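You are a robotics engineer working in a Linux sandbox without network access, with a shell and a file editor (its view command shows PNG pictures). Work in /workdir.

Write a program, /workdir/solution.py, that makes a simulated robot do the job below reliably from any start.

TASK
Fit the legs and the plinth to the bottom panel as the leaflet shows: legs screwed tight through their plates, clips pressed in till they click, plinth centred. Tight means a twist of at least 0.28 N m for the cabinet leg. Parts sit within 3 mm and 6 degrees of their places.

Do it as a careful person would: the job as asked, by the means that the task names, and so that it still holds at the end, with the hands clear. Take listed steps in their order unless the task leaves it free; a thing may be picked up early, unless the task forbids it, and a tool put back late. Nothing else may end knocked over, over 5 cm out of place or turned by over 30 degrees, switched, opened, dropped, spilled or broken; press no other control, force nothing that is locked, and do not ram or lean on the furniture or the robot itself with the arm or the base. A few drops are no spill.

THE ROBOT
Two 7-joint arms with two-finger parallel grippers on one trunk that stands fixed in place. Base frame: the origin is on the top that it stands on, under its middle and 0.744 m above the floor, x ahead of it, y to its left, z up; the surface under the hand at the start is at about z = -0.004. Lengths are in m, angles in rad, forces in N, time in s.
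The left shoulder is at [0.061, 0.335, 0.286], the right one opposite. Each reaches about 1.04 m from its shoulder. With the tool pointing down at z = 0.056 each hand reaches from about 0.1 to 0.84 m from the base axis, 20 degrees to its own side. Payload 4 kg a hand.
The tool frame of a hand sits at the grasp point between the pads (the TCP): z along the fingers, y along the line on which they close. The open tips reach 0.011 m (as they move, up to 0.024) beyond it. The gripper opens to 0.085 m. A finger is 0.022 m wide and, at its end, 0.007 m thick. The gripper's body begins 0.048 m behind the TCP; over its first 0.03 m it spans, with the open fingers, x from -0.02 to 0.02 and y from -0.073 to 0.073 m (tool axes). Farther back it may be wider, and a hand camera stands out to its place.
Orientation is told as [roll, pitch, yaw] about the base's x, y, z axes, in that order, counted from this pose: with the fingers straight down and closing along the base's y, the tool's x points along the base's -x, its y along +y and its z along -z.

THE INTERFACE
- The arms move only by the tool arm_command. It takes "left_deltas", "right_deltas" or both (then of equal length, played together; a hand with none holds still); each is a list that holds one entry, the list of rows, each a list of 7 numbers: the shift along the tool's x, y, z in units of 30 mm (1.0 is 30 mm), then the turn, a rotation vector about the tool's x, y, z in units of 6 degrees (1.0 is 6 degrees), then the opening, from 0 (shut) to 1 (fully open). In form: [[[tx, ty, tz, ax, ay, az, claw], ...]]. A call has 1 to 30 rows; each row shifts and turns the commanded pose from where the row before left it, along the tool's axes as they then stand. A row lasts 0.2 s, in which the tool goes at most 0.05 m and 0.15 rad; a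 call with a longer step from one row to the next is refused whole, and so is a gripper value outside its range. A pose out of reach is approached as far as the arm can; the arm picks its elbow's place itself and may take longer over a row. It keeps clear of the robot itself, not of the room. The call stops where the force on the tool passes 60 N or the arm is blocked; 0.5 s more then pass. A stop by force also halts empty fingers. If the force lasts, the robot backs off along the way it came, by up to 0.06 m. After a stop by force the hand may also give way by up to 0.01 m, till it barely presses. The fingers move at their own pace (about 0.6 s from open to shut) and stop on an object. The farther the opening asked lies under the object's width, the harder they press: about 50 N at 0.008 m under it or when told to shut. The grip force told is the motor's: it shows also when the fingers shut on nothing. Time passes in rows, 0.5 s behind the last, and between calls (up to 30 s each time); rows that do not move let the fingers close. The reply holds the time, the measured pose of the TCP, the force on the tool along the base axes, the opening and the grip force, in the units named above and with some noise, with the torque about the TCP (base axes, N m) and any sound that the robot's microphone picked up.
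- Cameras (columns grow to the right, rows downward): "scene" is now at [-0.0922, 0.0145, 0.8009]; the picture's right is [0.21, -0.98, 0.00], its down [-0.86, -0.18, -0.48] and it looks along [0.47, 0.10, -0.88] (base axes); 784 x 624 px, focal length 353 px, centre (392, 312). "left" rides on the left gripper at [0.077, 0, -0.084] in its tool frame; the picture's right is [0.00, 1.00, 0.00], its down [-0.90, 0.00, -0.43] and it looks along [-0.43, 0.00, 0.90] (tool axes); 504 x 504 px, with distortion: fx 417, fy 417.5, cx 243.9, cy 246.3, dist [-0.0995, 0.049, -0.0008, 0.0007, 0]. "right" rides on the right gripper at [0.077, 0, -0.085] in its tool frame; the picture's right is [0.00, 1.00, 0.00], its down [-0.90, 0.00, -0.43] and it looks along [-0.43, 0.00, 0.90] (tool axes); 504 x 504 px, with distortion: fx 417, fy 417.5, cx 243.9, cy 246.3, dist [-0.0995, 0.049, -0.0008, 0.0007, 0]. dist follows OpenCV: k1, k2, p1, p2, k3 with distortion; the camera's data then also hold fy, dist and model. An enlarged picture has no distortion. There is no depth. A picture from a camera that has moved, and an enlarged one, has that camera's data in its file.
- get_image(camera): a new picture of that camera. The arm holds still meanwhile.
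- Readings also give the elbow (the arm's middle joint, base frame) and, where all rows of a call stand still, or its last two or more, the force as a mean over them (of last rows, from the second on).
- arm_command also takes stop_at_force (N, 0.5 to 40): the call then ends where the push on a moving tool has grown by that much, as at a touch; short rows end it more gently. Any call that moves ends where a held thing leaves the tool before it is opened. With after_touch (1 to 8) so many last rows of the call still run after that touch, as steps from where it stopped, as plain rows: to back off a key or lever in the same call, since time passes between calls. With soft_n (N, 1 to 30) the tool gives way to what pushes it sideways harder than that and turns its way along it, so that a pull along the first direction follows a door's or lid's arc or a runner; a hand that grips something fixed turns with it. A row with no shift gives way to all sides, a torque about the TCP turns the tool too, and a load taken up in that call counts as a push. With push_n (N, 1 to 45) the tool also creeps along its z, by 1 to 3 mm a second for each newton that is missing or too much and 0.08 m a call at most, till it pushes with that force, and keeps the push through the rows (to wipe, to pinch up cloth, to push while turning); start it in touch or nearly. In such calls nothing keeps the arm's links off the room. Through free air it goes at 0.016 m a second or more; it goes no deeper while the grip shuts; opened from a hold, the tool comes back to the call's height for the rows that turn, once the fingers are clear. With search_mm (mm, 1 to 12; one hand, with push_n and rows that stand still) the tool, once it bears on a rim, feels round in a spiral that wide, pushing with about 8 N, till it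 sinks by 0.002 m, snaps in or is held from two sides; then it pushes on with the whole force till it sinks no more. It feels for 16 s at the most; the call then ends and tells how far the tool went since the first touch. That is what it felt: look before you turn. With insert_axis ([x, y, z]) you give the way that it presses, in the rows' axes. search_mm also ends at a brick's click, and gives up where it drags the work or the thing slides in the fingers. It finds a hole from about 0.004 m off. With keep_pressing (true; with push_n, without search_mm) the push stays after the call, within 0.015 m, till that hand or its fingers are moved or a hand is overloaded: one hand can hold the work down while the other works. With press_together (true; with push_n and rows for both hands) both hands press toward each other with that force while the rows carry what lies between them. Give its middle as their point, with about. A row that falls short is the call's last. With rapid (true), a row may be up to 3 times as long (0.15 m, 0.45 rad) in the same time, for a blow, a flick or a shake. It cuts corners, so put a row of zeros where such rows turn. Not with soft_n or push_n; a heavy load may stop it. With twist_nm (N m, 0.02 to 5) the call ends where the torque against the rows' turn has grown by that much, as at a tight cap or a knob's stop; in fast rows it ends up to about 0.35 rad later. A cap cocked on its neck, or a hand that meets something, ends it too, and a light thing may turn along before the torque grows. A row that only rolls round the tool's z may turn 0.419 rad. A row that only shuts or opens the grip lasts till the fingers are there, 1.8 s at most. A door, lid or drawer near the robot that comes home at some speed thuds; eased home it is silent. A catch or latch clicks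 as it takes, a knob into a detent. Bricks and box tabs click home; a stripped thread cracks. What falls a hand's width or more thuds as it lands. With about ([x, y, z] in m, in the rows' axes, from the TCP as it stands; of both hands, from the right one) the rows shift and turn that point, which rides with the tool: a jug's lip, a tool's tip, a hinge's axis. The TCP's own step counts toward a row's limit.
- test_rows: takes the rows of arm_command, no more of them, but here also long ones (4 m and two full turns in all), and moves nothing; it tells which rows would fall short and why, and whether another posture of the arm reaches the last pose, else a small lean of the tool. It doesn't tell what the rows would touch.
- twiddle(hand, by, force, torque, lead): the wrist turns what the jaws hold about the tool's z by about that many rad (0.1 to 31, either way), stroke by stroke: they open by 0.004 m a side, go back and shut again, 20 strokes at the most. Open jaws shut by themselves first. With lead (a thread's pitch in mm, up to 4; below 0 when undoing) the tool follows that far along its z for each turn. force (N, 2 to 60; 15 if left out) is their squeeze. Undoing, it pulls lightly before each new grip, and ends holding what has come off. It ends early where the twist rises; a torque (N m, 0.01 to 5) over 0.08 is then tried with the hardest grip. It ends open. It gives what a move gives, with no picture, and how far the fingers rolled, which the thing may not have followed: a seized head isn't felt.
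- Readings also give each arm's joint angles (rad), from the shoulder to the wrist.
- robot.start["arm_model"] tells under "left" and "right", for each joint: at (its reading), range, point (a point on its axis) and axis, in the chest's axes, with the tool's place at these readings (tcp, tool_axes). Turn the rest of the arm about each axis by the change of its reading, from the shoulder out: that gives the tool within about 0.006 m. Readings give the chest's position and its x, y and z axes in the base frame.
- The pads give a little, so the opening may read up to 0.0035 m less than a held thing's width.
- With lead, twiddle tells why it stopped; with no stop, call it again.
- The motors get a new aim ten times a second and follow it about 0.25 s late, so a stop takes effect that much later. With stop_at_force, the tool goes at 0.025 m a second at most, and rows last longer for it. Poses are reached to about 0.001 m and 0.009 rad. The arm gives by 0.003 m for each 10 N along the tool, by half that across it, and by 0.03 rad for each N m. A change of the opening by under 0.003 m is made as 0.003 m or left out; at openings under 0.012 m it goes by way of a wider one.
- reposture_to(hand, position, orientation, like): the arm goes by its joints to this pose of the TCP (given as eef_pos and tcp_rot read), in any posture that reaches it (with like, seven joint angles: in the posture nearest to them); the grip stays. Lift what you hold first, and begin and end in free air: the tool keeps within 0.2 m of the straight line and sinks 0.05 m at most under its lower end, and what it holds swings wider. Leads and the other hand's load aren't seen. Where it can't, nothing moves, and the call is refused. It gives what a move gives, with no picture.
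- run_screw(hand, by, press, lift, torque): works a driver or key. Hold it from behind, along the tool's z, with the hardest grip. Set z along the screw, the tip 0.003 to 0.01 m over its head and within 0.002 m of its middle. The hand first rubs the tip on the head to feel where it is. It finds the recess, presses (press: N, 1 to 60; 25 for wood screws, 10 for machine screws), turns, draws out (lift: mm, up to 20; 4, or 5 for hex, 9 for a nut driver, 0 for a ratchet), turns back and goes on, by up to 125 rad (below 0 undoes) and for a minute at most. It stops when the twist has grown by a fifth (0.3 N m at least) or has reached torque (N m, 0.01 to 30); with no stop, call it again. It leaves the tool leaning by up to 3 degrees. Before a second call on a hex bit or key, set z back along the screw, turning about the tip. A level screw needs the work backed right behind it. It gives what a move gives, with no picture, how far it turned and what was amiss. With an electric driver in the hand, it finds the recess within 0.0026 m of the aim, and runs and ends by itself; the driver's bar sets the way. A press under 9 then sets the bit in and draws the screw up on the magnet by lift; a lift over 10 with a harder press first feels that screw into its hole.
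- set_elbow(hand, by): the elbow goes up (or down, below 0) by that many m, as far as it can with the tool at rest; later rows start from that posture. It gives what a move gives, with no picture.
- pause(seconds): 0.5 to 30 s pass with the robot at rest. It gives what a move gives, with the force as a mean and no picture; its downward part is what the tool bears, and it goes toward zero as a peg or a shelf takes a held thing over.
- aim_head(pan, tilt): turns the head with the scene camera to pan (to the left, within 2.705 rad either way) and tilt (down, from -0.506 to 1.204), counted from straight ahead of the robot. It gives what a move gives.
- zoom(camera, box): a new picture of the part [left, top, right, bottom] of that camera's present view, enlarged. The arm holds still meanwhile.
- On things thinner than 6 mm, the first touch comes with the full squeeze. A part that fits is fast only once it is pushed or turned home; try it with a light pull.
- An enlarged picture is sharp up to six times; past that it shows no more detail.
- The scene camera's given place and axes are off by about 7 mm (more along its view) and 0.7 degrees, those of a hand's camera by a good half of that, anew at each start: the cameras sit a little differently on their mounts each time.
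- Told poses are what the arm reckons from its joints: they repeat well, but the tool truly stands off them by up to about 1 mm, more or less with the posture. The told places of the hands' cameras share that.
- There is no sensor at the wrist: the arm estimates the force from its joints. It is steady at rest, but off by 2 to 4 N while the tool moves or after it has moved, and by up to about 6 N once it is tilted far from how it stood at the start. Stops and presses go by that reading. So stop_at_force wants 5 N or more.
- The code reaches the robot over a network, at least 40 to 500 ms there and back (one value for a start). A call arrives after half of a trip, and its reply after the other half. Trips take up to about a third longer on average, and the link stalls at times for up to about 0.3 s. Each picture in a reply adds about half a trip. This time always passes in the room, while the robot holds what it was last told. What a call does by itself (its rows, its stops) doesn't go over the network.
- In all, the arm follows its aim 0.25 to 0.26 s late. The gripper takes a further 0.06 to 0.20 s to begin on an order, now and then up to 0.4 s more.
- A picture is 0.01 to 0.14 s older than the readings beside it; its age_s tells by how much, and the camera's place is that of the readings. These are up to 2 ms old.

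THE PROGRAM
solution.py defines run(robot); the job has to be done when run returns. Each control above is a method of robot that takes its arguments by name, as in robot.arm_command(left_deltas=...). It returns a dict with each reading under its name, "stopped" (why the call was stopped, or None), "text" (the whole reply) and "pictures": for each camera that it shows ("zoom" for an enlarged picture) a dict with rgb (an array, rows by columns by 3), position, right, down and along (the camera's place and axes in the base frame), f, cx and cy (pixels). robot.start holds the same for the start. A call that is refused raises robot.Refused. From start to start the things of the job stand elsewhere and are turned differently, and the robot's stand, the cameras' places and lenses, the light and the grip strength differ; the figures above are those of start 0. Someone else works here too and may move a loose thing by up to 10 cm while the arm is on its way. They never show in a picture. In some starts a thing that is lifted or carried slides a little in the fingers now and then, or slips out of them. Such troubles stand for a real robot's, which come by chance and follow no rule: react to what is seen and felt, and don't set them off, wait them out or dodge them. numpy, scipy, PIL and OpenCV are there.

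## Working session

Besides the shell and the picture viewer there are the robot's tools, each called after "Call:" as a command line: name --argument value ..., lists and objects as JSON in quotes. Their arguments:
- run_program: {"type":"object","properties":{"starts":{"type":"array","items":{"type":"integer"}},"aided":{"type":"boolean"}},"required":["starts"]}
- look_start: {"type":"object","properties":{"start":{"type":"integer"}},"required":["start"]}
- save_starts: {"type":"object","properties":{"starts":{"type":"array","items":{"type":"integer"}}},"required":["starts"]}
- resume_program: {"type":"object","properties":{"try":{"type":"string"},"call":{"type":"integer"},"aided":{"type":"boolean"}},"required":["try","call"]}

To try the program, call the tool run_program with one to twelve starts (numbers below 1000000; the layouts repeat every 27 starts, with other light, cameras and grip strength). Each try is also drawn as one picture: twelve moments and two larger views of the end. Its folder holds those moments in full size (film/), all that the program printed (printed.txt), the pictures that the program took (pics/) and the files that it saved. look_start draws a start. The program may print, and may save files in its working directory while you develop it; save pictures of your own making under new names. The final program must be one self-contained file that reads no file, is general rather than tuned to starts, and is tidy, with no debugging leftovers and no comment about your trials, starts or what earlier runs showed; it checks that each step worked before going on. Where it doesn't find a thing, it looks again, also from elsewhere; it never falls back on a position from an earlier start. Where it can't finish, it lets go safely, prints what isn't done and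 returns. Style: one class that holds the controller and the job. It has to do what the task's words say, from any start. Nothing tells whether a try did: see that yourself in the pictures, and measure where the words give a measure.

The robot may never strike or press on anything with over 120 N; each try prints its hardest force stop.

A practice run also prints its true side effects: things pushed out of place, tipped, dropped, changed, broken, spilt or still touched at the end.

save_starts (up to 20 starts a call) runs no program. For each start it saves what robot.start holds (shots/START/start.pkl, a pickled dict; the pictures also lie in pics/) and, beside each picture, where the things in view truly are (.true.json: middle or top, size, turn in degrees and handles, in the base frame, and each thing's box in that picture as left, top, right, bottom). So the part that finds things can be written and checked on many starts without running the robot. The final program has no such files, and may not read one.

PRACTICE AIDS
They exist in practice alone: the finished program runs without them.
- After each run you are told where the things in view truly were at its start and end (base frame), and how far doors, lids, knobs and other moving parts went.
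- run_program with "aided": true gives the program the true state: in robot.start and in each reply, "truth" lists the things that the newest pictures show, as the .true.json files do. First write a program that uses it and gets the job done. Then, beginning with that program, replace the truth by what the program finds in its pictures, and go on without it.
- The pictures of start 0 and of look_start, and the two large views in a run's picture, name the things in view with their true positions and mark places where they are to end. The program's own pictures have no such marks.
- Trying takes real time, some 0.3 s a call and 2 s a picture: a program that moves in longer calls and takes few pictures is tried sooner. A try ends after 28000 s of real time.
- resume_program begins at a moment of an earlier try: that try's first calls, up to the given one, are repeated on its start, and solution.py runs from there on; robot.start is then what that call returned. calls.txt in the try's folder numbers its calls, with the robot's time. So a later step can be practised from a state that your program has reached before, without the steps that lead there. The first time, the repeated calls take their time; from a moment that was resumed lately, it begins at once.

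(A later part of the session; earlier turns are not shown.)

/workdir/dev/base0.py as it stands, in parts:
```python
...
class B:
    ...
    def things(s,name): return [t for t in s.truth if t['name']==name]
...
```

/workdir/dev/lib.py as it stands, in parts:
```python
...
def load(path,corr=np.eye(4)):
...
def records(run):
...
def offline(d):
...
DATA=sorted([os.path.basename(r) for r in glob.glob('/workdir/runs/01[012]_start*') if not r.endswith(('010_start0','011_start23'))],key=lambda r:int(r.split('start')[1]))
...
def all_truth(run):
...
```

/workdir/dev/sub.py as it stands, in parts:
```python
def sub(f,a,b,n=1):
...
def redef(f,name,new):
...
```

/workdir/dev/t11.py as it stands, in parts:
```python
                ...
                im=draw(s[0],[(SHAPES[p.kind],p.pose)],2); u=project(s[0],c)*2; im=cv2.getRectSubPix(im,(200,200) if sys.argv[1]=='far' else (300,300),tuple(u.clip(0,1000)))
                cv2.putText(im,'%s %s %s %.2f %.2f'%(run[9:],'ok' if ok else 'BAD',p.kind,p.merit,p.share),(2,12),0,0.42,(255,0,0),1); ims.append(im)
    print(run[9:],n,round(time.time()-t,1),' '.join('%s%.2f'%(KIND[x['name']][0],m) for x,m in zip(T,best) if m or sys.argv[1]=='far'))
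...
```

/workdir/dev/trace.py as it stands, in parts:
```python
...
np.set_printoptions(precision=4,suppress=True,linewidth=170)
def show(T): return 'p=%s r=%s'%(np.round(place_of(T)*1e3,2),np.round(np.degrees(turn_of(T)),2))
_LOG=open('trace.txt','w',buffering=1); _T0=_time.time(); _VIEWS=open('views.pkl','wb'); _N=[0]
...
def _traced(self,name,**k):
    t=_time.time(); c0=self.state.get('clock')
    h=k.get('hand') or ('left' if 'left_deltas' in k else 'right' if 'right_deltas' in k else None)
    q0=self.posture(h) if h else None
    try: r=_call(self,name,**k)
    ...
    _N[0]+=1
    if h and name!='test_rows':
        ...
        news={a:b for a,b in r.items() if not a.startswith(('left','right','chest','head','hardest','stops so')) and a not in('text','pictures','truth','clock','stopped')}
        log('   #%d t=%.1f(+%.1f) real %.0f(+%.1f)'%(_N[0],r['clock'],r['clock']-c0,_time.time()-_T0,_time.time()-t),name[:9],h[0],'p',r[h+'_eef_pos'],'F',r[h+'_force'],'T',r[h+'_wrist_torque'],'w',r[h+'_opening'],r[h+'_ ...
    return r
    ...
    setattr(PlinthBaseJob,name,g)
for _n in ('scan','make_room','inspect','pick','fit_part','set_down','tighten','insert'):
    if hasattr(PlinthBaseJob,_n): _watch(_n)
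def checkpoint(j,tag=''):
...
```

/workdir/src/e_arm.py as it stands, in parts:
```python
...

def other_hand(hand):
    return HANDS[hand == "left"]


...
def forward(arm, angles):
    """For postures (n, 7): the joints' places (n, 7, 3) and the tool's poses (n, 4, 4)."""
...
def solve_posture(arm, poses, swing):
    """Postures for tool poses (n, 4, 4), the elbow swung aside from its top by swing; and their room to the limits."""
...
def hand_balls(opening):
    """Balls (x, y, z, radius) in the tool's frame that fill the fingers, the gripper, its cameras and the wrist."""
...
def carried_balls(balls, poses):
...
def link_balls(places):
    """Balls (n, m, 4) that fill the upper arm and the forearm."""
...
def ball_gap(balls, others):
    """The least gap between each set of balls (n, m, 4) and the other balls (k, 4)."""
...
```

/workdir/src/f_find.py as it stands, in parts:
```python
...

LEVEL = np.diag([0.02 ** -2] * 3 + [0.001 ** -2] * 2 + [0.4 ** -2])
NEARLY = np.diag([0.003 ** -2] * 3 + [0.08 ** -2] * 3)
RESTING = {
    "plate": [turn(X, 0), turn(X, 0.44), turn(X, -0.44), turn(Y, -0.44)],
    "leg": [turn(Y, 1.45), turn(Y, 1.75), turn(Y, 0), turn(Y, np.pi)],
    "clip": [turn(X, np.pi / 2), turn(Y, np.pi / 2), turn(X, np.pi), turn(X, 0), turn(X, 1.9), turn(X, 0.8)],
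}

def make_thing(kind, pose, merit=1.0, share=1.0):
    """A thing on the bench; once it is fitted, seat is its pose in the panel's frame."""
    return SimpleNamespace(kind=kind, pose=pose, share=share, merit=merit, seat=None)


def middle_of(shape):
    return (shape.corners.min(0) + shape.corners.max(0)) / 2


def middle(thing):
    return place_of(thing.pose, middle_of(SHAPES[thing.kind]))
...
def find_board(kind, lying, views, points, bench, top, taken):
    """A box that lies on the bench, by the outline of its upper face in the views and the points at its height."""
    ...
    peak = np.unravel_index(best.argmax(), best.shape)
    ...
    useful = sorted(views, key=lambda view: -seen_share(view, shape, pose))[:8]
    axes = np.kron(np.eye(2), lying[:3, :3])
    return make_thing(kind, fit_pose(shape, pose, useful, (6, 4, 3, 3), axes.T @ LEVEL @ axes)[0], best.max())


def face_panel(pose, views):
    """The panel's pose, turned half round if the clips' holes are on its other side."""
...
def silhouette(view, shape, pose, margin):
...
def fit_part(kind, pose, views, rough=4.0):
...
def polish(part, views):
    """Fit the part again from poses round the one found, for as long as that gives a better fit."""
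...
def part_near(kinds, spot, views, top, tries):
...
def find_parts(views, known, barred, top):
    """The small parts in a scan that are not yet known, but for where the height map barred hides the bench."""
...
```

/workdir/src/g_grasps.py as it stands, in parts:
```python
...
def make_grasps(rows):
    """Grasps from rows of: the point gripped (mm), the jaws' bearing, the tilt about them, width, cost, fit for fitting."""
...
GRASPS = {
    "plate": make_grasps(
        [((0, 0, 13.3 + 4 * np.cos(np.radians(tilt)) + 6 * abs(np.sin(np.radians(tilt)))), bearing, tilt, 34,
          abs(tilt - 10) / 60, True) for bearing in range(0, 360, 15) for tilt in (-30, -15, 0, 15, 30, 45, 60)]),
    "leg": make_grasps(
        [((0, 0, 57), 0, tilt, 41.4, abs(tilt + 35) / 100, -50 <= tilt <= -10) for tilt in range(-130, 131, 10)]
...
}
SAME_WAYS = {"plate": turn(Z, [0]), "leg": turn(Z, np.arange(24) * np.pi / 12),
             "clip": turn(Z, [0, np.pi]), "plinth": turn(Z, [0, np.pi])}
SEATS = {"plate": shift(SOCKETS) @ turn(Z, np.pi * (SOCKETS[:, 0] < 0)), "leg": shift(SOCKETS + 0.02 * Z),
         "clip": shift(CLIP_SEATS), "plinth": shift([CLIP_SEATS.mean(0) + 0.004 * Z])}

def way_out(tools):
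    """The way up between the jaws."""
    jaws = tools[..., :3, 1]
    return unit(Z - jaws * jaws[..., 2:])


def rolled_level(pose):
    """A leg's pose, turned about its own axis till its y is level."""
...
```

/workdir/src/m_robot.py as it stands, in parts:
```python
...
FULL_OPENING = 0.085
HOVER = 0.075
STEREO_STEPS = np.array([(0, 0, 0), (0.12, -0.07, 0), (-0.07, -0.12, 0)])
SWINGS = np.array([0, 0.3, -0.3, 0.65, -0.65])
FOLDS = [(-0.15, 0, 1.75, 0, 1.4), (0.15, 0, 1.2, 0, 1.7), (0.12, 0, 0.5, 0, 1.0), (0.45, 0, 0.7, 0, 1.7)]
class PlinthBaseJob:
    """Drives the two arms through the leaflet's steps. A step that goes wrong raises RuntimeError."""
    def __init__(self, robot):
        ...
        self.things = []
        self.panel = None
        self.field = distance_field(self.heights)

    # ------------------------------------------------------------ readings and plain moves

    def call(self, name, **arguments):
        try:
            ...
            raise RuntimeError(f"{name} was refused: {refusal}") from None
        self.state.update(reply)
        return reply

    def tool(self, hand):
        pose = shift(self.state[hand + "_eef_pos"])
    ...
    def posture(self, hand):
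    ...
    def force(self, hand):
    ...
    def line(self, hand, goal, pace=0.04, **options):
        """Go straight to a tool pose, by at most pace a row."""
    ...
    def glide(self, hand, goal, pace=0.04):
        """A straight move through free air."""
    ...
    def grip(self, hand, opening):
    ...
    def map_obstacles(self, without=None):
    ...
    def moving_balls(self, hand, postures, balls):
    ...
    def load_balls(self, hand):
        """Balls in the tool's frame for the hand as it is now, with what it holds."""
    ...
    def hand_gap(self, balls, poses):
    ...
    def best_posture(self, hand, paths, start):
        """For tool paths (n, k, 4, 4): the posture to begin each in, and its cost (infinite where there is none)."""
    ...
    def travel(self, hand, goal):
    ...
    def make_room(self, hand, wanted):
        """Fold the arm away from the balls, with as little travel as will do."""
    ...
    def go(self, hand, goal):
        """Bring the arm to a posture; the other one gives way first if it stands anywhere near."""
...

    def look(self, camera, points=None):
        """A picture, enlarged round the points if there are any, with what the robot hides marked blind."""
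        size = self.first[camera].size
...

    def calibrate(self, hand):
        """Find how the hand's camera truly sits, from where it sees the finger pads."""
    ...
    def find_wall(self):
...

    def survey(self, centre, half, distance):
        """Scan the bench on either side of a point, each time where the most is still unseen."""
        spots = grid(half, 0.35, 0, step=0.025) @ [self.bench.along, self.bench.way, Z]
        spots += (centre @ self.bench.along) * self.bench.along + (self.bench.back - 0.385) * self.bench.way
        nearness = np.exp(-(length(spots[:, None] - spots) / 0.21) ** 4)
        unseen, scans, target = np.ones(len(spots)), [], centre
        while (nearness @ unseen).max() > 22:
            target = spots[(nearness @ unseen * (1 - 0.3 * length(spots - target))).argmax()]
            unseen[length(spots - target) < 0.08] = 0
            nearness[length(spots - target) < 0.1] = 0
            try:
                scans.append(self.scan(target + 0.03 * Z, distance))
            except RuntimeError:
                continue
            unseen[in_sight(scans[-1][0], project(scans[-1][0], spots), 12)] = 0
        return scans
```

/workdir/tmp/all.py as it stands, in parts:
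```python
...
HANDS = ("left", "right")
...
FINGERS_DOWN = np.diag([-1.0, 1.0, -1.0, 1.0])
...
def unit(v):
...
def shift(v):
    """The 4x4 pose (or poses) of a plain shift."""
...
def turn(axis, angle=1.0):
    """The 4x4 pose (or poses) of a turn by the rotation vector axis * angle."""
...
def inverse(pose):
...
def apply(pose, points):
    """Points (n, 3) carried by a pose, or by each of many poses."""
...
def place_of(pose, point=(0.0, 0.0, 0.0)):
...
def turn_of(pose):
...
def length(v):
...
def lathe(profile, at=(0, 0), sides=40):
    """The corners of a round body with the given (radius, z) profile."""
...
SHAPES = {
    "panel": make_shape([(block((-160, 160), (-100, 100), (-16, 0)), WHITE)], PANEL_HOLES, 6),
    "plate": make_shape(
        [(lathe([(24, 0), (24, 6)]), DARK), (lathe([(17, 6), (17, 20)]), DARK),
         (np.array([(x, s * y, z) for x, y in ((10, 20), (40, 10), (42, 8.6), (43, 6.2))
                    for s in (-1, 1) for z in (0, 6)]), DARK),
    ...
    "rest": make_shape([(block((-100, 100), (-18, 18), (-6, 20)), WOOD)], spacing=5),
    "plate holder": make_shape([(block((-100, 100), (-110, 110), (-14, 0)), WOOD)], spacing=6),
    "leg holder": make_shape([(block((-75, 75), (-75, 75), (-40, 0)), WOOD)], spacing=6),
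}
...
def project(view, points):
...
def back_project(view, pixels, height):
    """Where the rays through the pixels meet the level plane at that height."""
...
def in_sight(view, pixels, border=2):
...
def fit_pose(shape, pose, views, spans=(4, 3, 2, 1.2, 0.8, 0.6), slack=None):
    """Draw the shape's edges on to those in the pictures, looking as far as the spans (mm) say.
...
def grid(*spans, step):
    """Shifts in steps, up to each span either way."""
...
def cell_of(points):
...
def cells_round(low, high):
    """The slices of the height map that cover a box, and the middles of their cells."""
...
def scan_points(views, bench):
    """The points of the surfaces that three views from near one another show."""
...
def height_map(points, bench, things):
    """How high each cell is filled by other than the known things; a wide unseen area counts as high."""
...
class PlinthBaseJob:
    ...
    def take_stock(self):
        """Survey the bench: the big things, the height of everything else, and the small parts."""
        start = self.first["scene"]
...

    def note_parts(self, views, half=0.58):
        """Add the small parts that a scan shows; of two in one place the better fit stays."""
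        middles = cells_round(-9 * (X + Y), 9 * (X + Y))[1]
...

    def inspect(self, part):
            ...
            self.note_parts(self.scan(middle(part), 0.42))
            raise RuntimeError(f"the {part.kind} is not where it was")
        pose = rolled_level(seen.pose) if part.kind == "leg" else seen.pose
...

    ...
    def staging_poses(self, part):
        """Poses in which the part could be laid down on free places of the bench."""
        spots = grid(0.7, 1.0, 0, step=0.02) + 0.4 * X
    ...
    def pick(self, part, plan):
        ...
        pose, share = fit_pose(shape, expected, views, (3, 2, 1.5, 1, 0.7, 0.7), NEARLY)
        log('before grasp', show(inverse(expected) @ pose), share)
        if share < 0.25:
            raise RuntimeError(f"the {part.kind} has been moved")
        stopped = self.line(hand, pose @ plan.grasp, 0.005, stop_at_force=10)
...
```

```bash
cd /workdir && python3 - <<'E'
exec(open('dev/sub.py').read())
# ---- find
sub('f_find.py','''def make_thing(kind, pose, merit=1.0, share=1.0):
    """A thing on the bench; once it is fitted, seat is its pose in the panel's frame."""
    return SimpleNamespace(kind=kind, pose=pose, share=share, merit=merit, seat=None)
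''','''def make_thing(kind, pose, merit=1.0, share=1.0):
    """A thing on the bench. Once it is put in, seat is its pose in the panel's frame; once it holds, it is fast."""
    return SimpleNamespace(kind=kind, pose=pose, share=share, merit=merit, seat=None, fast=False, tries=0)


def slack_in(frame, shifts, turns):
    """The slack for fitting a pose, from how far it may shift and turn along the axes that it is given in."""
    axes = np.kron(np.eye(2), frame[:3, :3])
    return axes.T @ np.diag(np.r_[shifts, turns] ** -2.0) @ axes
''')
sub('f_find.py','''    axes = np.kron(np.eye(2), lying[:3, :3])
    return make_thing(kind, fit_pose(shape, pose, useful, (6, 4, 3, 3), axes.T @ LEVEL @ axes)[0], best.max())''',
'''    return make_thing(kind, fit_pose(shape, pose, useful, (6, 4, 3, 3), slack_in(pose, *LEVEL))[0], best.max())''')
sub('f_find.py','''LEVEL = np.diag([0.02 ** -2] * 3 + [0.001 ** -2] * 2 + [0.4 ** -2])
NEARLY = np.diag([0.003 ** -2] * 3 + [0.08 ** -2] * 3)
''','''LEVEL = ((0.02, 0.02, 0.02), (1e-4, 1e-4, 0.4))
SLIDING = ((0.004, 0.004, 1e-5), (1e-4, 1e-4, 0.04))
NEARLY = ((0.002, 0.002, 0.002), (0.04, 0.04, 0.04))
''')
# ---- grasps
sub('g_grasps.py','''          abs(tilt - 10) / 60, True) for bearing in range(0, 360, 15) for tilt in (-30, -15, 0, 15, 30, 45, 60)]),''',
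'''          abs(tilt - 10) / 60 + 0.8 * max(np.cos(np.radians(bearing)) + 0.3, 0), True)
         for bearing in range(0, 360, 15) for tilt in (-30, -15, 0, 15, 30, 45, 60)]),''')
sub('g_grasps.py','''SAME_WAYS =''','''TWISTS = make_grasps([((0, 0, 52), 0, tilt, 41.4, abs(tilt) / 12, True) for tilt in (0, -10, 10, -20, 20, 30)])
PRESSES = make_grasps([((0, 0, 34.5 + abs(tilt) / 6), bearing, tilt, 0, abs(bearing - 90) / 60 + abs(tilt) / 8, True)
                       for bearing in (45, 70, 90, 110, 135) for tilt in (0, -8, 8, -16, 16, 24)])
SAME_WAYS =''')
sub('g_grasps.py','''

def way_out''','''# How far a part goes into its seat, and how far it still stands out before it is made fast.
DEPTH = {"plate": 0.008, "leg": 0.032, "clip": 0.007, "plinth": 0.02}
PROUD = {"plate": 0.0, "leg": 0.004, "clip": 0.001, "plinth": 0.0}


def way_out''')
# ---- robot
sub('m_robot.py','''        self.state.update(reply)
        return reply
''','''        self.state.update(reply)
        self.clicks += any(word in str(reply.get("heard")) for word in ("snap", "click"))
        return reply
''')
sub('m_robot.py','''        self.panel = None
''','''        self.panel = None
        self.mirages = []
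        self.clicks = 0
''')
sub('m_robot.py','''    def look(self, camera, points=None):
        """A picture, enlarged round the points if there are any, with what the robot hides marked blind."""''',
'''    def look(self, camera, points=None):
        """A picture, enlarged round the points if there are any, with what the robot hides marked blind."""''')
redef('m_robot.py','survey','''
    def survey(self, centre, half, distance):
        """Scan the bench on either side of a point, each time where the most is still unseen."""
        spots = grid(half, 0.35, 0, step=0.025) @ [self.bench.along, self.bench.way, Z]
        spots += (centre @ self.bench.along) * self.bench.along + (self.bench.back - 0.385) * self.bench.way
        nearness = np.exp(-(length(spots[:, None] - spots) / (0.4 * distance)) ** 4)
        unseen, target = np.ones(len(spots)), centre
        while (nearness @ unseen).max() > 80 * distance ** 2:
            target = spots[(nearness @ unseen * (1 - 0.3 * length(spots - target))).argmax()]
            unseen[length(spots - target) < 0.08] = 0
            nearness[length(spots - target) < 0.1] = 0
            try:
                views = self.scan(target + 0.03 * Z, distance)
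            except RuntimeError:
                continue
            unseen[in_sight(views[0], project(views[0], spots), 12)] = 0
            yield views
''')
E
cat > src/n_job.py <<'E'

    # ------------------------------------------------------------ what lies where

    def loose(self, kind):
        return [thing for thing in self.things if thing.kind == kind and thing.seat is None]

    def seated(self, kind):
        return [thing for thing in self.things if thing.kind == kind and thing.seat is not None]

    def free_seats(self, kind):
        taken = [place_of(thing.seat) for thing in self.seated(kind)]
        return np.array([seat for seat in SEATS[kind] if all(length(place_of(seat) - at) > 0.04 for at in taken)])

    def forget(self, thing):
        self.things = [other for other in self.things if other is not thing]

    def move_panel(self, pose):
        self.panel.pose, self.top = pose, pose[2, 3] - 0.016
        for thing in self.things:
            if thing.seat is not None:
                thing.pose = pose @ thing.seat

    def take_stock(self):
        """Survey the bench: the big things, the height of everything else, and the small parts."""
        start = self.first["scene"]
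        scans = list(self.survey(back_project(start, start.centre, 0), 0.62, 0.52))
        views = [view for scan in scans for view in scan]
        points = np.vstack([scan_points(scan, self.bench) for scan in scans])
        self.panel = find_board("panel", np.eye(4), views, points, self.bench, np.median(points[:, 2]) - 0.003, [])
        self.things = [self.panel]
        self.move_panel(face_panel(self.panel.pose, views))
        for kind, tilts in (("plinth", [0]), ("plate holder", [0]), ("leg holder", [0, np.pi / 2])):
            thing = max((find_board(kind, lying, views, points, self.bench, self.top, self.things)
                         for lying in turn(X, tilts)), key=lambda thing: thing.merit)
            if thing.merit > 0.55:
                self.things.append(thing)
        self.things += [make_thing("rest", plinth.pose) for plinth in self.loose("plinth")]
        self.heights = height_map(points - self.top * Z, self.bench, self.things)
        for scan in scans:
            self.note_parts(scan)
        self.heights = height_map(points - self.top * Z, self.bench, self.things)

    def note_parts(self, views):
        """Add the small parts that a scan shows; of two in one place the better fit stays."""
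        middles = cells_round(-9 * (X + Y), 9 * (X + Y))[1]
        depth, along = middles @ self.bench.way[:2], (middles - self.panel.pose[:2, 3]) @ self.bench.along[:2]
        outside = (depth < self.bench.front + 0.01) | (depth > self.bench.back - 0.02) | (np.abs(along) > 0.7)
        known = [thing for thing in self.things if thing.kind not in RESTING or thing.merit > 0.75]
        for part in find_parts(views, known, np.maximum(self.heights, 0.01 * outside), self.top):
            if abs((middle(part) - middle(self.panel)) @ self.bench.along) > 0.56:
                part.merit *= 0.7
            if part.merit < 0.75 and any(length(middle(part) - spot) < 0.025 for spot in self.mirages):
                continue
            rivals = [thing for thing in self.things if thing.kind in RESTING and length(middle(thing) - middle(part)) < 0.028]
            if all(rival.merit < part.merit and rival.seat is None for rival in rivals):
                for rival in rivals:
                    self.forget(rival)
                self.things.append(part)

    def without_others(self, views, thing):
        """The views, blind where the other parts hide the thing."""
        others = [other for other in self.things if other is not thing and other.kind in SEATS and other.merit > 0.75]
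        others += [make_thing(held.kind, self.tool(hand) @ held.pose) for hand, held in self.held.items() if held]
        views = [SimpleNamespace(**{**vars(view), "blind": view.blind.copy()}) for view in views]
        for view, other in itertools.product(views, others):
            eye = place_of(view.pose)
            if thing is self.panel or length(middle(other) - eye) < length(middle(thing) - eye):
                view.blind |= silhouette(view, SHAPES[other.kind], other.pose, 0.002)
        return views

    def inspect(self, part):
        """Look at a loose part from close by. If it is no longer there, look round and raise."""
        self.map_obstacles()
        if part.kind == "plinth":
            views = self.scan(middle(part), 0.36)
            pose, share = fit_pose(SHAPES["plinth"], part.pose, views, (6, 4, 3, 2, 1.5, 1), slack_in(part.pose, *LEVEL))
            seen = make_thing("plinth", pose, share, share)
        else:
            views = self.scan(middle(part), 0.25)
            seen = polish(max(part_near((part.kind,), middle(part), views, self.top, 6), fit_part(part.kind, part.pose, views),
                              key=lambda thing: thing.merit), views)
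        log('seen', seen.kind, show(seen.pose), '%.2f %.2f' % (seen.share, seen.merit), 'moved', (middle(seen) - middle(part)) * 1e3)
        if seen.share < 0.33 or seen.merit < 0.55:
            self.forget(part)
            self.mirages.append(middle(part))
            self.note_parts(self.scan(middle(part), 0.42))
            raise RuntimeError(f"the {part.kind} is not where it was")
        pose = rolled_level(seen.pose) if part.kind == "leg" else seen.pose
        sunk = self.top - apply(pose, SHAPES[part.kind].corners)[:, 2].min()
        part.pose, part.merit = shift(sunk * (sunk > -0.0025) * Z) @ pose, max(seen.merit, 0.8)
        for other in self.loose(part.kind):
            if other is not part and length(middle(other) - middle(part)) < 0.018:
                self.forget(other)
        self.note_parts(views)

    def search(self, kind):
        """Go over the bench again, from lower down, till a part of that kind turns up."""
        self.map_obstacles()
        for views in self.survey(middle(self.panel), 0.66, 0.42):
            self.note_parts(views)
            if any(part.merit > 0.7 for part in self.loose(kind)):
                return
        if not self.loose(kind):
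            raise RuntimeError(f"no further {kind} is to be seen")

    def locate_panel(self, views, slack=SLIDING):
        guess = self.panel.pose
        pose, self.panel.share = fit_pose(SHAPES["panel"], guess, self.without_others(views, self.panel),
                                          (6, 4, 3, 2, 1.2, 0.8, 0.8), slack_in(guess, *slack))
        log('panel', show(inverse(guess) @ pose), '%.2f' % self.panel.share)
        if self.panel.share < PANEL_SHARE:
            raise RuntimeError("the panel is not where it was")
        self.move_panel(pose)

    def view_panel(self):
        """Scan the panel and measure where it lies, seeking it from higher up if it has been moved."""
        self.map_obstacles()
        views = self.scan(middle(self.panel) + 0.03 * Z, 0.36)
        try:
            self.locate_panel(views, LEVEL)
        except RuntimeError:
            views = self.scan(middle(self.panel), 0.55)
            found = find_board("panel", np.eye(4), views, scan_points(views, self.bench), self.bench, self.top, [])
            self.move_panel(max(found.pose @ turn(Z, [0, np.pi]), key=lambda pose: pose[:3, 0] @ self.panel.pose[:3, 0]))
            self.map_obstacles()
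            views = self.scan(middle(self.panel) + 0.03 * Z, 0.36)
            self.locate_panel(views, LEVEL)
        return views

    def review(self, kind):
        """See that the parts of a kind stand in their seats; any that does not counts as loose again."""
        views = self.view_panel()
        for part in self.seated(kind):
            pose, share = fit_pose(SHAPES[kind], part.pose, self.without_others(views, part), (4, 3, 2, 1.5, 1, 1),
                                   slack_in(part.pose, *SLIDING))
            off = inverse(part.pose) @ pose
            log('review', kind, show(off), '%.2f' % share)
            if share < 0.25 or length(place_of(off)) > 0.006:
                part.seat, part.fast = None, False
            elif kind == "plinth":
                part.pose, part.seat = pose, part.seat @ off
        if len(self.free_seats(kind)):
            raise RuntimeError(f"a {kind} is not in its seat")

    # ------------------------------------------------------------ planning grasps

    def grasp_costs(self, hand, poses, grasps, allowed=True, play=0.007):
        """For each part pose (..., 4, 4) and each grasp: its cost, and the posture that hovers over it."""
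        tools = poses[..., None, :, :] @ grasps.pose
        costs, postures = np.full(tools.shape[:-2], np.inf), np.zeros(tools.shape[:-2] + (7,))
        gap = np.full(costs.shape, -1.0)
        near = length(place_of(tools, -0.31 * Z) - self.arm[hand].points[1])
        fine = allowed & (tools[..., 2, 2] < -0.3) & (np.abs(tools[..., 2, 1]) < 0.53) & (near < 0.74) & (near > 0.23)
        for width in np.unique(grasps.width):
            some = fine & (grasps.width == width)
            if some.any():
                balls = np.vstack([hand_balls(width + 2 * play), hand_balls(width)[FINGER_TIPS]])
                balls[:, 3] += 0.004 * (balls[:, 3] > 0.01)
                gap[some] = self.hand_gap(balls, tools[some])
        fine = gap > 0
        if fine.any():
            paths = np.stack([lifted(tools[fine], HOVER), tools[fine]], 1)
            postures[fine], costs[fine] = self.best_posture(hand, paths, None)
        return costs + 250 * (0.005 - gap).clip(0) + 2 * np.abs(tools[..., 2, 1]), postures

    def effort(self, hand, postures):
        return 0.15 * np.abs(postures - self.posture(hand)).max(-1)

    def staging_poses(self, part):
        """Poses in which the part could be laid down on free places of the bench."""
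        spots = grid(0.7, 1.0, 0, step=0.02) + 0.4 * X
        depth = spots @ self.bench.way
        spots = spots[(depth > self.bench.front + 0.12) & (depth < self.bench.back - 0.12) & (length(spots) > 0.17)]
        room = np.minimum(self.field[cell_of(spots)][:, 0] * 1e-3, self.field[cell_of(spots)][:, 12] * 6e-4)
        reach = np.array([(np.abs(length(spots - arm.points[0] * [1, 1, 0]) - 0.48) - 0.1).clip(0) for arm in self.arm.values()])
        chosen = []
        for strain in (reach.max(0), reach.max(0), reach[0], reach[1]):
            score = room.clip(0, 0.1) - 0.3 * strain - 0.02 * length(spots - place_of(self.panel.pose)) - (room < 0.055)
            for spot in chosen:
                score -= length(spots - spot) < 0.12
            chosen.append(spots[score.argmax()])
        shape, poses = SHAPES[part.kind], []
        for lying in RESTING[part.kind][:2 if part.kind == "clip" else 1]:
            lying = lying @ shift(-middle_of(shape))
            lying = shift((self.top - apply(lying, shape.corners)[:, 2].min()) * Z) @ lying
            poses += [shift(spot) @ turn(Z, yaw) @ lying for spot in chosen for yaw in np.arange(12) * np.pi / 6]
        return np.array(poses)

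    def plan(self, part):
        """The next move of a part toward a free seat: straight there, or to a place where it is gripped anew."""
        self.map_obstacles(part)
        grasps, ways, seats = GRASPS[part.kind], SAME_WAYS[part.kind], self.free_seats(part.kind)
        goals = self.panel.pose @ seats

        def table(poses, allowed, play):
            costs, postures = zip(*(self.grasp_costs(hand, poses[:, None] @ ways, grasps, allowed, play) for hand in HANDS))
            return np.stack(costs, 1), np.stack(postures, 1)

        wide, narrow = (table(part.pose[None], True, play) for play in (0.007, 0.0025))
        tight = narrow[0][0] + 1 < wide[0][0]
        over = np.where(tight[..., None], narrow[1][0], wide[1][0])
        picks = np.where(tight, narrow[0][0] + 1, wide[0][0]) + grasps.cost + list(map(self.effort, HANDS, over))
        places, above = table(goals, grasps.final, 0.003)
        if (picks.min(1) + places.min((0, 2))).min() > 6 and part.kind != "plinth":
            stages = self.staging_poses(part)
            costs, postures = table(stages, True, 0.007)
            handle = costs.min(2)
            rest = (handle + places.min((0, 2)) + grasps.cost).min((1, 2)) + 4
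            rest = np.minimum(rest, (handle + (handle + rest[:, None, None]).min(0) + grasps.cost).min((1, 2)) + 4)
            goals, above = np.vstack([goals, stages]), np.vstack([above, postures])
            places = np.vstack([places, costs + rest[:, None, None, None]])
        rough = picks.min(1) + places.min(2)
        if rough.min() == np.inf:
            raise RuntimeError(f"no way to take the {part.kind} to a seat")
        options = []
        for goal, h, g in zip(*np.unravel_index(np.argsort(rough, axis=None)[:60], rough.shape)):
            costs = (picks[h, :, g][:, None] + places[goal, h, :, g]
                     + 0.2 * np.abs(over[h, :, g][:, None] - above[goal, h, :, g]).max(-1))
            i, k = np.unravel_index(costs.argmin(), costs.shape)
            options.append(SimpleNamespace(
                cost=costs.min(), hand=HANDS[h], grasp=grasps.pose[g], width=grasps.width[g], same=ways[i],
                play=0.0025 if tight[h, i, g] else 0.007, over=over[h, i, g], goal=goals[goal] @ ways[k],
                above=above[goal, h, k, g], seat=seats[goal] @ ways[k] if goal < len(seats) else None))
        return min(options, key=lambda option: option.cost)

    def plan_touch(self, part, grasps, play):
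        """The easiest of the grasps on a part that stays where it is."""
        self.map_obstacles(part)
        ways, options = SAME_WAYS[part.kind], []
        for hand in HANDS:
            costs, over = self.grasp_costs(hand, part.pose @ ways, grasps, True, play)
            costs += grasps.cost + self.effort(hand, over)
            i, g = np.unravel_index(costs.argmin(), costs.shape)
            options.append(SimpleNamespace(cost=costs[i, g], hand=hand, grasp=grasps.pose[g], width=grasps.width[g],
                                           same=ways[i], play=play, over=over[i, g]))
        self.map_obstacles()
        if min(option.cost for option in options) == np.inf:
            raise RuntimeError(f"the {part.kind} is out of reach")
        return min(options, key=lambda option: option.cost)

    def plan_tightening(self, leg):
        """One hand's strokes about the leg, and the other's hold on another leg, clear of each other."""
        ways, grasps, holds = SAME_WAYS["leg"], GRASPS["leg"], {hand: [] for hand in HANDS}
        balls = hand_balls(grasps.width[0] + 0.014)
        for other in self.seated("leg"):
            self.map_obstacles(other)
            for hand in HANDS if other is not leg else ():
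                costs, over = self.grasp_costs(hand, other.pose @ ways, grasps, grasps.width == grasps.width[0])
                holds[hand] += [SimpleNamespace(cost=costs[i, g] + self.effort(hand, over[i, g]), hand=hand, part=other,
                                                grasp=grasps.pose[g], width=grasps.width[g], same=ways[i], play=0.007,
                                                over=over[i, g]) for i, g in np.argwhere(costs < 4)]
        self.map_obstacles(leg)
        options = []
        for hand, arc in itertools.product(HANDS, (1.2, 0.8, 0.45)):
            helps = holds[other_hand(hand)]
            if not helps:
                continue
            helper = self.moving_balls(other_hand(hand), np.array([hold.over for hold in helps]), balls[balls[:, 3] > 0.01])
            helper = np.concatenate([helper, helper - [0, 0, HOVER, 0]], 1)
            middles = (leg.pose @ ways[:, None] @ TWISTS.pose).reshape(-1, 4, 4)
            swings = leg.pose @ turn(Z, arc * np.array([0, 0.5, 1, 0.5, 0, -0.5, -1])) @ inverse(leg.pose)
            paths = np.concatenate([lifted(middles, HOVER)[:, None], swings @ middles[:, None]], 1)
            over, costs = self.best_posture(hand, paths, None)
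            gaps = self.hand_gap(balls, paths.reshape(-1, 4, 4)).reshape(len(paths), -1).min(1)
            costs += np.where(gaps > 0.008, 0, np.inf) + np.tile(TWISTS.cost, len(ways)) + 1.5 / arc + self.effort(hand, over)
            for k in np.argsort(costs)[:min(np.isfinite(costs).sum(), 40)]:
                if options and costs[k] > min(option[0] for option in options):
                    break
                postures = solve_posture(self.arm[hand], np.repeat(paths[k], 3, 0), np.tile([-0.3, 0, 0.3], len(paths[k])))[0]
                swept = np.vstack([*link_balls(forward(self.arm[hand], np.vstack([postures, over[k]]))[0]),
                                   *carried_balls(balls[balls[:, 3] > 0.01], paths[k])])
                apart = ball_gap(helper, swept)
                total = np.array([hold.cost for hold in helps]) + np.where(apart > 0.025, 25 * (0.08 - apart).clip(0), np.inf)
                i, g = divmod(k, len(TWISTS.cost))
                stroke = SimpleNamespace(hand=hand, grasp=TWISTS.pose[g], width=TWISTS.width[g], same=ways[i], play=0.007,
                                         over=over[k], arc=arc)
                options.append((costs[k] + total.min(), stroke, helps[total.argmin()]))
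        self.map_obstacles()
        cost, stroke, hold = min(options, key=lambda option: option[0], default=(np.inf, None, None))
        if cost == np.inf:
            raise RuntimeError("no way to hold the panel and turn the leg")
        log('twist %.1f' % cost, stroke.hand, stroke.arc, show(stroke.grasp @ FINGERS_DOWN), 'hold', show(hold.grasp @ FINGERS_DOWN), length(middle(hold.part) - middle(leg)))
        return stroke, hold

    # ------------------------------------------------------------ picking and placing

    def reach_for(self, part, plan):
        """From the hover, see that the part is still there and lower the open fingers round it."""
        hand, shape, expected = plan.hand, SHAPES[part.kind], part.pose @ plan.same
        self.grip(hand, plan.width + 2 * plan.play)
        views = [self.look(hand, apply(expected, shape.corners))]
        for height in (0.035, 0):
            pose, share = fit_pose(shape, expected, self.without_others(views, part), (3, 2, 1.5, 1, 1, 1),
                                   slack_in(expected, *SLIDING))
            log('before grasp', show(inverse(expected) @ pose), '%.2f' % share)
            if share < 0.45 - 0.07 * min(part.tries, 4):
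                self.panel.share *= part.seat is None
                raise RuntimeError(f"the {part.kind} has been moved")
            if height:
                self.glide(hand, lifted(pose @ plan.grasp, height))
                views.append(self.look(hand, apply(pose, shape.corners)))
        goal = pose @ plan.grasp
        if self.line(hand, goal, 0.004, stop_at_force=9) and length(place_of(goal) - place_of(self.tool(hand))) > 0.004:
            raise RuntimeError(f"the fingers met something beside the {part.kind}")

    def take_hold(self, plan):
        self.grip(plan.hand, 0)
        if abs(self.gap(plan.hand) - plan.width) > 0.005:
            raise RuntimeError("the fingers did not close on the part")

    def pick(self, part, plan):
        hand = plan.hand
        self.map_obstacles()
        self.go(hand, plan.over)
        self.reach_for(part, plan)
        self.take_hold(plan)
        self.forget(part)
        part.pose, part.home = inverse(plan.grasp), (plan.over, self.tool(hand))
        self.held[hand] = part
        self.glide(hand, shift(0.08 * Z) @ self.tool(hand), 0.02)
        self.see_held(hand)

    def see_held(self, hand):
        """Measure how the part lies in the fingers; it may have slid or swivelled between the pads."""
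        held, shape = self.held[hand], SHAPES[self.held[hand].kind]
        if self.gap(hand) < 0.004:
            raise RuntimeError(f"the {held.kind} has slipped out")
        view = self.look(hand, apply(self.tool(hand) @ held.pose, shape.corners))

        def fit(guess):
            return fit_pose(shape, guess, [view], (3, 2, 1.5, 1, 0.7, 0.5, 0.5), slack_in(guess, *NEARLY))

        pose, share = fit(view.tool @ held.pose)
        log('in hand', show(inverse(view.tool @ held.pose) @ pose), '%.2f' % share)
        held.pose = inverse(view.tool) @ pose

    def insert(self, plan):
        """Lower the held part into its seat. Where it meets the rim, lift it and try a little aside."""
        hand, held = plan.hand, self.held[plan.hand]
        self.map_obstacles()
        self.go(hand, plan.above)
        self.see_held(hand)
        if held.kind == "plinth":
            self.glide(hand, shift(0.03 * self.panel.pose[:3, 1] + 0.03 * Z) @ self.tool(hand))
        self.locate_panel([self.look(hand)])
        clicks, over = self.clicks, shift((DEPTH[held.kind] + 0.005) * Z)
        for miss in MISSES[held.kind]:
            seat = self.panel.pose @ plan.seat
            goal = seat @ miss @ inverse(held.pose)
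            self.glide(hand, over @ goal, 0.015)
            self.glide(hand, over @ goal)
            self.line(hand, shift((PROUD[held.kind] - 0.003) * Z) @ goal, 0.0015, stop_at_force=7)
            log('SHORT', (place_of(self.tool(hand)) - place_of(goal)) * 1e3)
            self.see_held(hand)
            off = inverse(seat) @ self.tool(hand) @ held.pose
            log('off', show(off))
            if off[2, 3] < PROUD[held.kind] + 0.33 * DEPTH[held.kind] and off[2, 2] > np.cos(0.08):
                self.release(hand)
                held.seat, held.fast, held.tries = shift(PROUD[held.kind] * Z) @ plan.seat, self.clicks > clicks, 0
                self.move_panel(self.panel.pose)
                return
            self.glide(hand, shift((over[2, 3] - off[2, 3]) * Z) @ self.tool(hand), 0.01)
            self.see_held(hand)
        raise RuntimeError(f"the {held.kind} does not go in")

    def set_down(self, hand, above, goal):
        self.map_obstacles()
        self.go(hand, above)
        self.glide(hand, shift(0.02 * Z) @ goal, 0.015)
        self.line(hand, shift(-0.001 * Z) @ goal, 0.002, stop_at_force=6)
        self.release(hand)

    def release(self, hand):
        self.grip(hand, self.gap(hand) + 0.007)
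        held, self.held[hand] = self.held[hand], None
        if held:
            held.pose = self.tool(hand) @ held.pose
            self.things.append(held)
        self.glide(hand, lifted(self.tool(hand), HOVER), 0.02)

    def move_part(self, kind):
        """Take a part of the kind one move nearer to a seat."""
        if not self.loose(kind):
            self.search(kind)
        part = max(self.loose(kind), key=lambda part: min(part.merit, 0.9) - 0.1 * part.tries)
        part.tries += 1
        self.inspect(part)
        plan = self.plan(part)
        log('plan', plan.hand, '%.1f' % plan.cost, show(plan.grasp @ FINGERS_DOWN), 'stage' if plan.seat is None else '')
        self.pick(part, plan)
        if plan.seat is None:
            self.set_down(plan.hand, plan.above, plan.goal @ inverse(part.pose))
        else:
            self.insert(plan)

    # ------------------------------------------------------------ making fast

    def tighten(self, leg):
        """Screw the leg in, stroke by stroke, while the other hand keeps the panel from turning."""
        stroke, hold = self.plan_tightening(leg)
        hand = stroke.hand
        self.make_room(hold.hand, np.vstack(self.moving_balls(hand, stroke.over[None], self.load_balls(hand))))
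        self.go(hand, stroke.over)
        if not self.travel(hold.hand, hold.over):
            raise RuntimeError(f"no clear way for the {hold.hand} arm")
        self.reach_for(hold.part, hold)
        self.take_hold(hold)
        self.reach_for(leg, stroke)

        def screw(angle, pace, **options):
            count = int(abs(angle) / pace) + 1
            step = inverse(stroke.grasp) @ shift(-0.0006 * angle / count * Z) @ turn(Z, -angle / count) @ stroke.grasp
            return self.play(hand, [step] * count, **options)

        def turned():
            return -turn_of(self.tool(hand) @ inverse(start))[2]

        start, total, stops = self.tool(hand), 0, 0
        while stops < 2 and total < 27:
            screw(-stroke.arc - turned(), 0.14)
            self.take_hold(stroke)
            screw(0.06, 0.04)
            stopped = screw(stroke.arc - turned(), 0.14 if total + 2 * stroke.arc < 17.5 else 0.05, twist_nm=0.5)
            total += turned() + stroke.arc
            stops = (stops + 1 if turned() + stroke.arc < 0.6 else 1) if stopped else 0
            log('stroke', total, stops, self.state[hand + '_wrist_torque'], (place_of(self.tool(hand)) - place_of(start)) * 1e3, self.force(hand), self.force(hold.hand), self.posture(hand))
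            self.grip(hand, stroke.width + 2 * stroke.play)
        screw(-turned(), 0.14)
        view = self.look(hand, apply(leg.pose, SHAPES["leg"].corners))
        guess = shift(-0.002 * Z) @ start @ inverse(stroke.grasp)
        pose, share = fit_pose(SHAPES["leg"], guess, [view], (4, 3, 2, 1.5, 1, 0.7, 0.5), slack_in(guess, *LEVEL))
        log('leg at', show(inverse(leg.pose) @ pose), share)
        self.glide(hand, lifted(self.tool(hand), HOVER))
        self.release(hold.hand)
        leg.seat, leg.fast = shift(-PROUD["leg"] * Z) @ leg.seat, True
        self.locate_panel([self.look(hand), self.look(hold.hand)])

    def press(self, clip):
        """Press the clip with the shut fingers' tips, harder and harder, till it clicks."""
        plan = self.plan_touch(clip, PRESSES, 0)
        hand, clicks = plan.hand, self.clicks
        self.go(hand, plan.over)
        self.reach_for(clip, plan)
        bias = self.force(hand)[2]
        self.line(hand, shift(-0.007 * Z) @ self.tool(hand), 0.0015, stop_at_force=6)
        down = shift(-0.0012 * self.tool(hand)[2, :3])
        for _ in range(7):
            if self.clicks == clicks and self.force(hand)[2] - bias < 42:
                self.play(hand, [down] * 2)
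        clip.fast = self.clicks > clicks
        self.glide(hand, shift(HOVER * Z) @ self.tool(hand), 0.02)
        if not clip.fast:
            clip.seat = None
            raise RuntimeError("the clip did not click")

    def centre(self, plinth):
        """Slide the plinth along in its clips till it is centred."""
        for _ in range(3):
            if abs(plinth.seat[0, 3]) < 0.0012:
                break
            plan = self.plan_touch(plinth, GRASPS["plinth"], 0.005)
            self.go(plan.hand, plan.over)
            self.reach_for(plinth, plan)
            self.take_hold(plan)
            along = shift(-plinth.seat[0, 3] * self.panel.pose[:3, 0])
            self.glide(plan.hand, shift(0.003 * Z) @ along @ self.tool(plan.hand), 0.002)
            self.line(plan.hand, shift(-0.006 * Z) @ self.tool(plan.hand), 0.0015, stop_at_force=7)
            self.release(plan.hand)
            plinth.seat = shift(-plinth.seat[0, 3] * X) @ plinth.seat
            self.review("plinth")
        plinth.fast = abs(plinth.seat[0, 3]) < 0.0025

    # ------------------------------------------------------------ the whole job

    def begin(self):
        for hand in HANDS:
            self.calibrate(hand)
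        self.find_wall()
        for hand in HANDS:
            self.glide(hand, shift(max(0.36 - self.tool(hand)[2, 3], 0) * Z) @ self.tool(hand))
        self.take_stock()
        self.view_panel()

    def undone(self):
        """The kinds of parts, in the leaflet's order, that are not all fast yet."""
        return [kind for kind, seats in SEATS.items() if sum(part.fast for part in self.seated(kind)) < len(seats)]

    def advance(self, kind):
        """Do the next thing that the leaflet's step for that kind still needs."""
        if len(self.free_seats(kind)):
            self.move_part(kind)
            if not len(self.free_seats(kind)):
                self.review(kind)
            return
        part = min((part for part in self.seated(kind) if not part.fast), key=lambda part: part.tries)
        part.tries += 1
        if kind == "plate":
            part.fast = True
        else:
            {"leg": self.tighten, "clip": self.press, "plinth": self.centre}[kind](part)

    def recover(self):
        """After a mishap: put back what is still held, lift the hands, and find the panel if it is in doubt."""
        for hand in HANDS:
            held = self.held[hand]
            if held and self.gap(hand) > 0.004:
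                self.glide(hand, shift(0.05 * Z) @ self.tool(hand), 0.02)
                self.set_down(hand, *held.home)
            elif held or self.tool(hand)[2, 3] < self.top + 0.15:
                self.release(hand)
                if held:
                    held.pose = shift((self.top + 0.015 - middle(held)[2]) * Z) @ held.pose
        if self.panel.share < PANEL_SHARE:
            self.view_panel()

    def work(self):
        mishaps, troubled = 0, False
        for _ in range(90):
            if mishaps > 20 or not self.undone():
                break
            try:
                if troubled:
                    self.recover()
                checkpoint(self, self.undone()[0])
                troubled = False
                self.advance(self.undone()[0])
            except RuntimeError as error:
                print(f"Trying again: {error}")
                mishaps, troubled = mishaps + 1, True
        print("Not done: " + ", ".join(self.undone()) if self.undone() else "All parts are fitted.")
E
python3 - <<'E'
exec(open('/workdir/dev/sub.py').read())
redef('g_grasps.py','way_out','''
def lifted(tools, height):
    """The tool poses, raised along the way up between the jaws."""
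    jaws = tools[..., :3, 1]
    return shift(height * unit(Z - jaws * jaws[..., 2:])) @ tools
''')
sub('g_grasps.py','''

def lifted''','''# The offsets from its seat at which a part is tried, one after the other.
AROUND = shift(lathe([(0.0015, 0), (0.003, 0)], sides=6))
MISSES = {"plate": [*turn(Z, [0, 0, 0.05, -0.05]), *AROUND[:6]], "leg": [*turn(Z, [0, 0]), *AROUND],
          "clip": [*turn(Z, [0, 0]), *AROUND], "plinth": shift(np.outer([0, 1, -1, 2, -2, 3, -3, 4, -4], 0.0007 * Y))}


def lifted''')
sub('e_arm.py','''def other_hand''','''FINGER_TIPS = [0, 2, 24, 26]


def other_hand''')
sub('m_robot.py','HOVER = 0.075\n','HOVER = 0.075\nPANEL_SHARE = 0.4\n')
s=open('/workdir/dev/trace.py').read()
s=s.replace("('scan','make_room','inspect','pick','fit_part','set_down','tighten','insert')","('scan','make_room','inspect','pick','set_down','tighten','insert','press','centre','review','search','recover','plan','advance')")
s=s.replace("def show(T): return 'p=%s r=%s'%(np.round(place_of(T)*1e3,2),np.round(np.degrees(turn_of(T)),2))","def show(T): return 'p=(%.1f %.1f %.1f) r=(%.1f %.1f %.1f)'%(*place_of(T)*1e3,*np.degrees(turn_of(T)))")
open('/workdir/dev/trace.py','w').write(s)
E
cat > dev/full.py <<'E'
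def run(robot):
    j=PlinthBaseJob(robot); j.begin(); j.work(); checkpoint(j,'end')
E
cat > dev/t13.py <<'E'
exec(open('dev/lib.py').read())
LINE=[]
log=lambda *a:LINE.append(' '.join(map(str,a)))
W=pickle.load(open('tmp/worlds.pkl','rb'))
for run in DATA:
    if len(sys.argv)>1 and run.split('start')[1] not in sys.argv[1:]: continue
    j=offline(records(run)[9]); j.things,j.heights,j.top=W[run]; j.panel=j.things[0]; line=run[9:]; t=time.time()
    j.top=[x for x in all_truth(run) if x['name']=='bottom panel'][0]['foot_top_z'][0]; j.panel.pose[2,3]=j.top+0.016
    for p in j.things:
        if p.kind in RESTING:
            if p.kind=='leg': p.pose=rolled_level(p.pose)
            sunk=j.top-apply(p.pose,SHAPES[p.kind].corners)[:,2].min(); p.pose=shift(sunk*(sunk>-0.0025)*Z)@p.pose
    for kind in SEATS:
        line+=' |'
        parts=sorted(j.loose(kind),key=lambda p:-p.merit)[:len(SEATS[kind])]; fails=0
        while parts and fails<len(parts):
            p=parts.pop(0)
            for k in range(4):
                try: pl=j.plan(p)
                except RuntimeError: line+=' NONE%s'%np.round(middle(p)[:2],2); parts.append(p); fails+=1; break
                p.pose=pl.goal; line+=' %s%.1f'%(pl.hand[0],pl.cost); fails=0
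                if pl.seat is not None: p.seat=pl.seat; break
                line+='>'
        for p,s in zip(parts,j.free_seats(kind)): p.seat=s
        j.move_panel(j.panel.pose)
        for p in j.seated(kind):
            try:
                if kind=='leg': s,h=j.plan_tightening(p); line+=' T%s/%s%.1f/%.0f'%(LINE[-1].split()[1],s.hand[0],s.arc,np.degrees(turn_of(s.grasp@FINGERS_DOWN)[1]))
                if kind=='clip': s=j.plan_touch(p,PRESSES,0); line+=' P%.1f'%s.cost
            except RuntimeError: line+=' NOFAST'
    print(line,round(time.time()-t),flush=True)
E
time timeout 570 python3 dev/t13.py
```

```text
0 | l0.6 l1.0 l0.8 l0.9 | r5.1> l0.7 l5.0> l0.5 r5.7> l0.8 l1.3 T1.5/r1.2/0 T1.5/l1.2/0 T1.5/l1.2/0 T1.6/l1.2/0 | l7.1> l2.6 l9.4> r3.2 P0.2 P0.1 | l0.3 18
2 | r0.9 l0.5 l0.6 r0.6 | r1.6 r5.1> l0.9 r1.2 r1.5 T1.6/l1.2/0 T5.9/r0.8/30 T1.6/l1.2/0 T3.5/r1.2/-10 | l5.6> r2.1 l6.7> r2.8 P0.1 P0.2 | l0.2 30
4 | l0.9 l0.6 l1.0 l1.2 | l5.7> r0.7 l4.8> r0.7 r5.6> l0.9 l5.2> l0.8 T1.5/r1.2/0 T1.6/r1.2/0 T2.7/l1.2/0 T1.4/l1.2/0 | NONE[0.37 0.73] NONE[0.16 0.46] P1.4 P2.9 | r1.2 19
5 | l0.9 r0.7 r1.6 l2.4 | l0.7 r6.1> l1.1 r1.5 l4.9> l0.7 T4.5/l1.2/-20 T2.3/l1.2/0 T4.4/r0.8/-20 T1.7/r1.2/0 | NONE[0.28 0.62] NONE[0.46 0.7 ] NOFAST NOFAST | l3.2 13
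9 | l0.6 r1.0 l1.1 l0.9 | r0.5 r0.9 l0.5 r1.1 T1.6/l1.2/0 T1.5/r1.2/0 T2.7/r1.2/0 T1.6/l1.2/0 | l7.3> l3.0 r7.0> l3.0 P0.1 P0.1 | r0.2 38
10 | l1.2 r1.4 l0.9 l3.5 | l5.5> r0.4 l0.7 r1.3 r0.9 T2.0/l1.2/0 T1.7/r1.2/0 T1.6/l1.2/0 T1.6/r1.2/0 | l6.0> l2.6 NONE[0.08 0.05] P0.1 P0.1 | r0.3 29
12 | r0.9 r1.1 r0.6 l1.1 | r2.6 r1.2 r1.2 r1.8 T1.5/r1.2/0 T3.4/r1.2/-10 T1.6/l1.2/0 T1.6/l1.2/0 | l2.7 r0.7 P0.2 P0.2 | l0.3 36
14 | l1.4 l0.6 l1.1 l1.0 | r0.7 l1.9 l5.1> l1.1 r5.9> l0.9 T2.1/l1.2/0 T1.8/l1.2/0 T1.6/r1.2/0 T4.4/l0.8/-10 | NONE[0.59 0.32] NONE[0.83 0.51] P2.4 P0.2 | l0.9 15
15 | l0.6 r0.6 r0.7 l0.8 | r5.7> l0.7 l4.9> l0.6 l1.1 l6.9> r0.5 T1.6/r1.2/0 T1.6/r1.2/0 T1.8/l1.2/0 T3.7/l1.2/-10 | l7.5> r2.4 NONE[0.09 0.46] P0.1 P0.2 | r0.4 29
16 | l0.7 l0.5 l1.0 r1.6 | r5.4> l0.5 r5.1> r0.8 r1.0 r1.3 T1.6/l1.2/0 T1.6/l1.2/0 T3.6/r1.2/-10 T1.9/r1.2/0 | l6.7> l2.9 P0.1 | l0.4 34
18 | r1.3 l0.9 l0.4 r1.5 | r4.0 l2.3 r5.2> l0.5 l1.7 T1.6/r1.2/0 T1.6/l1.2/0 T1.6/l1.2/0 T4.2/r0.8/-10 | l6.8> r2.3 l8.5> l4.0 P0.1 P0.1 | r0.2 40
19 | l0.4 l0.9 l0.7 r0.9 | l6.0> r0.5 l6.1> l0.5 r0.8 l5.0> r0.7 T1.6/r1.2/0 T1.5/r1.2/0 T1.5/l1.2/0 T1.7/l1.2/0 | r6.1> r1.7 NONE[0.4  0.26] P0.2 P0.2 | l0.3 31
20 | l1.7 l0.7 l1.4 l1.5 | l5.3> l1.0 r1.1 l1.2 l5.1> l1.1 T1.9/l1.2/0 T4.4/l0.8/-10 T1.9/l1.2/0 T7.8/l0.5/10 | l5.9> r1.5 l6.0> l1.9 P1.7 P0.1 | l0.5 9
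21 | l0.8 l1.2 l0.9 l2.3 | l0.5 l0.5 l2.2 r4.8> l1.1 T1.6/l1.2/0 T6.4/r0.5/30 T4.0/l0.8/0 T1.7/l1.2/0 | l2.6 NONE[0.42 1.05] P0.2 P0.8 | l0.3 7
22 | l0.8 l0.8 l0.5 l1.5 | r6.2> r0.4 l2.1 r4.5> r0.5 l1.4 T1.5/l1.2/0 T2.5/r1.2/10 T1.5/r1.2/0 T1.5/l1.2/0 | NONE[0.72 0.46] NONE[0.27 0.56] P0.3 P1.5 | l0.6 17
23 | l1.1 l0.9 l1.6 l0.9 | l5.3> l0.9 r0.6 l5.1> l0.5 l1.4 T1.5/l1.2/0 T1.5/l1.2/0 T1.5/r1.2/0 T1.6/l1.2/0 | l6.6> l2.2 l7.9> r3.8 P0.2 P0.2 | l0.2 15
24 | l0.9 l1.0 r0.8 l0.8 | r2.0 r1.1 l1.3 r2.2 T4.5/l1.2/-20 T1.7/r1.2/0 T1.6/r1.2/0 T1.9/l1.2/0 | NONE[0.31 0.75] NONE[0.5  0.58] P2.7 P3.9 | r1.2 14
real	6m34.958s
user	10m12.640s
sys	1m33.288s
```

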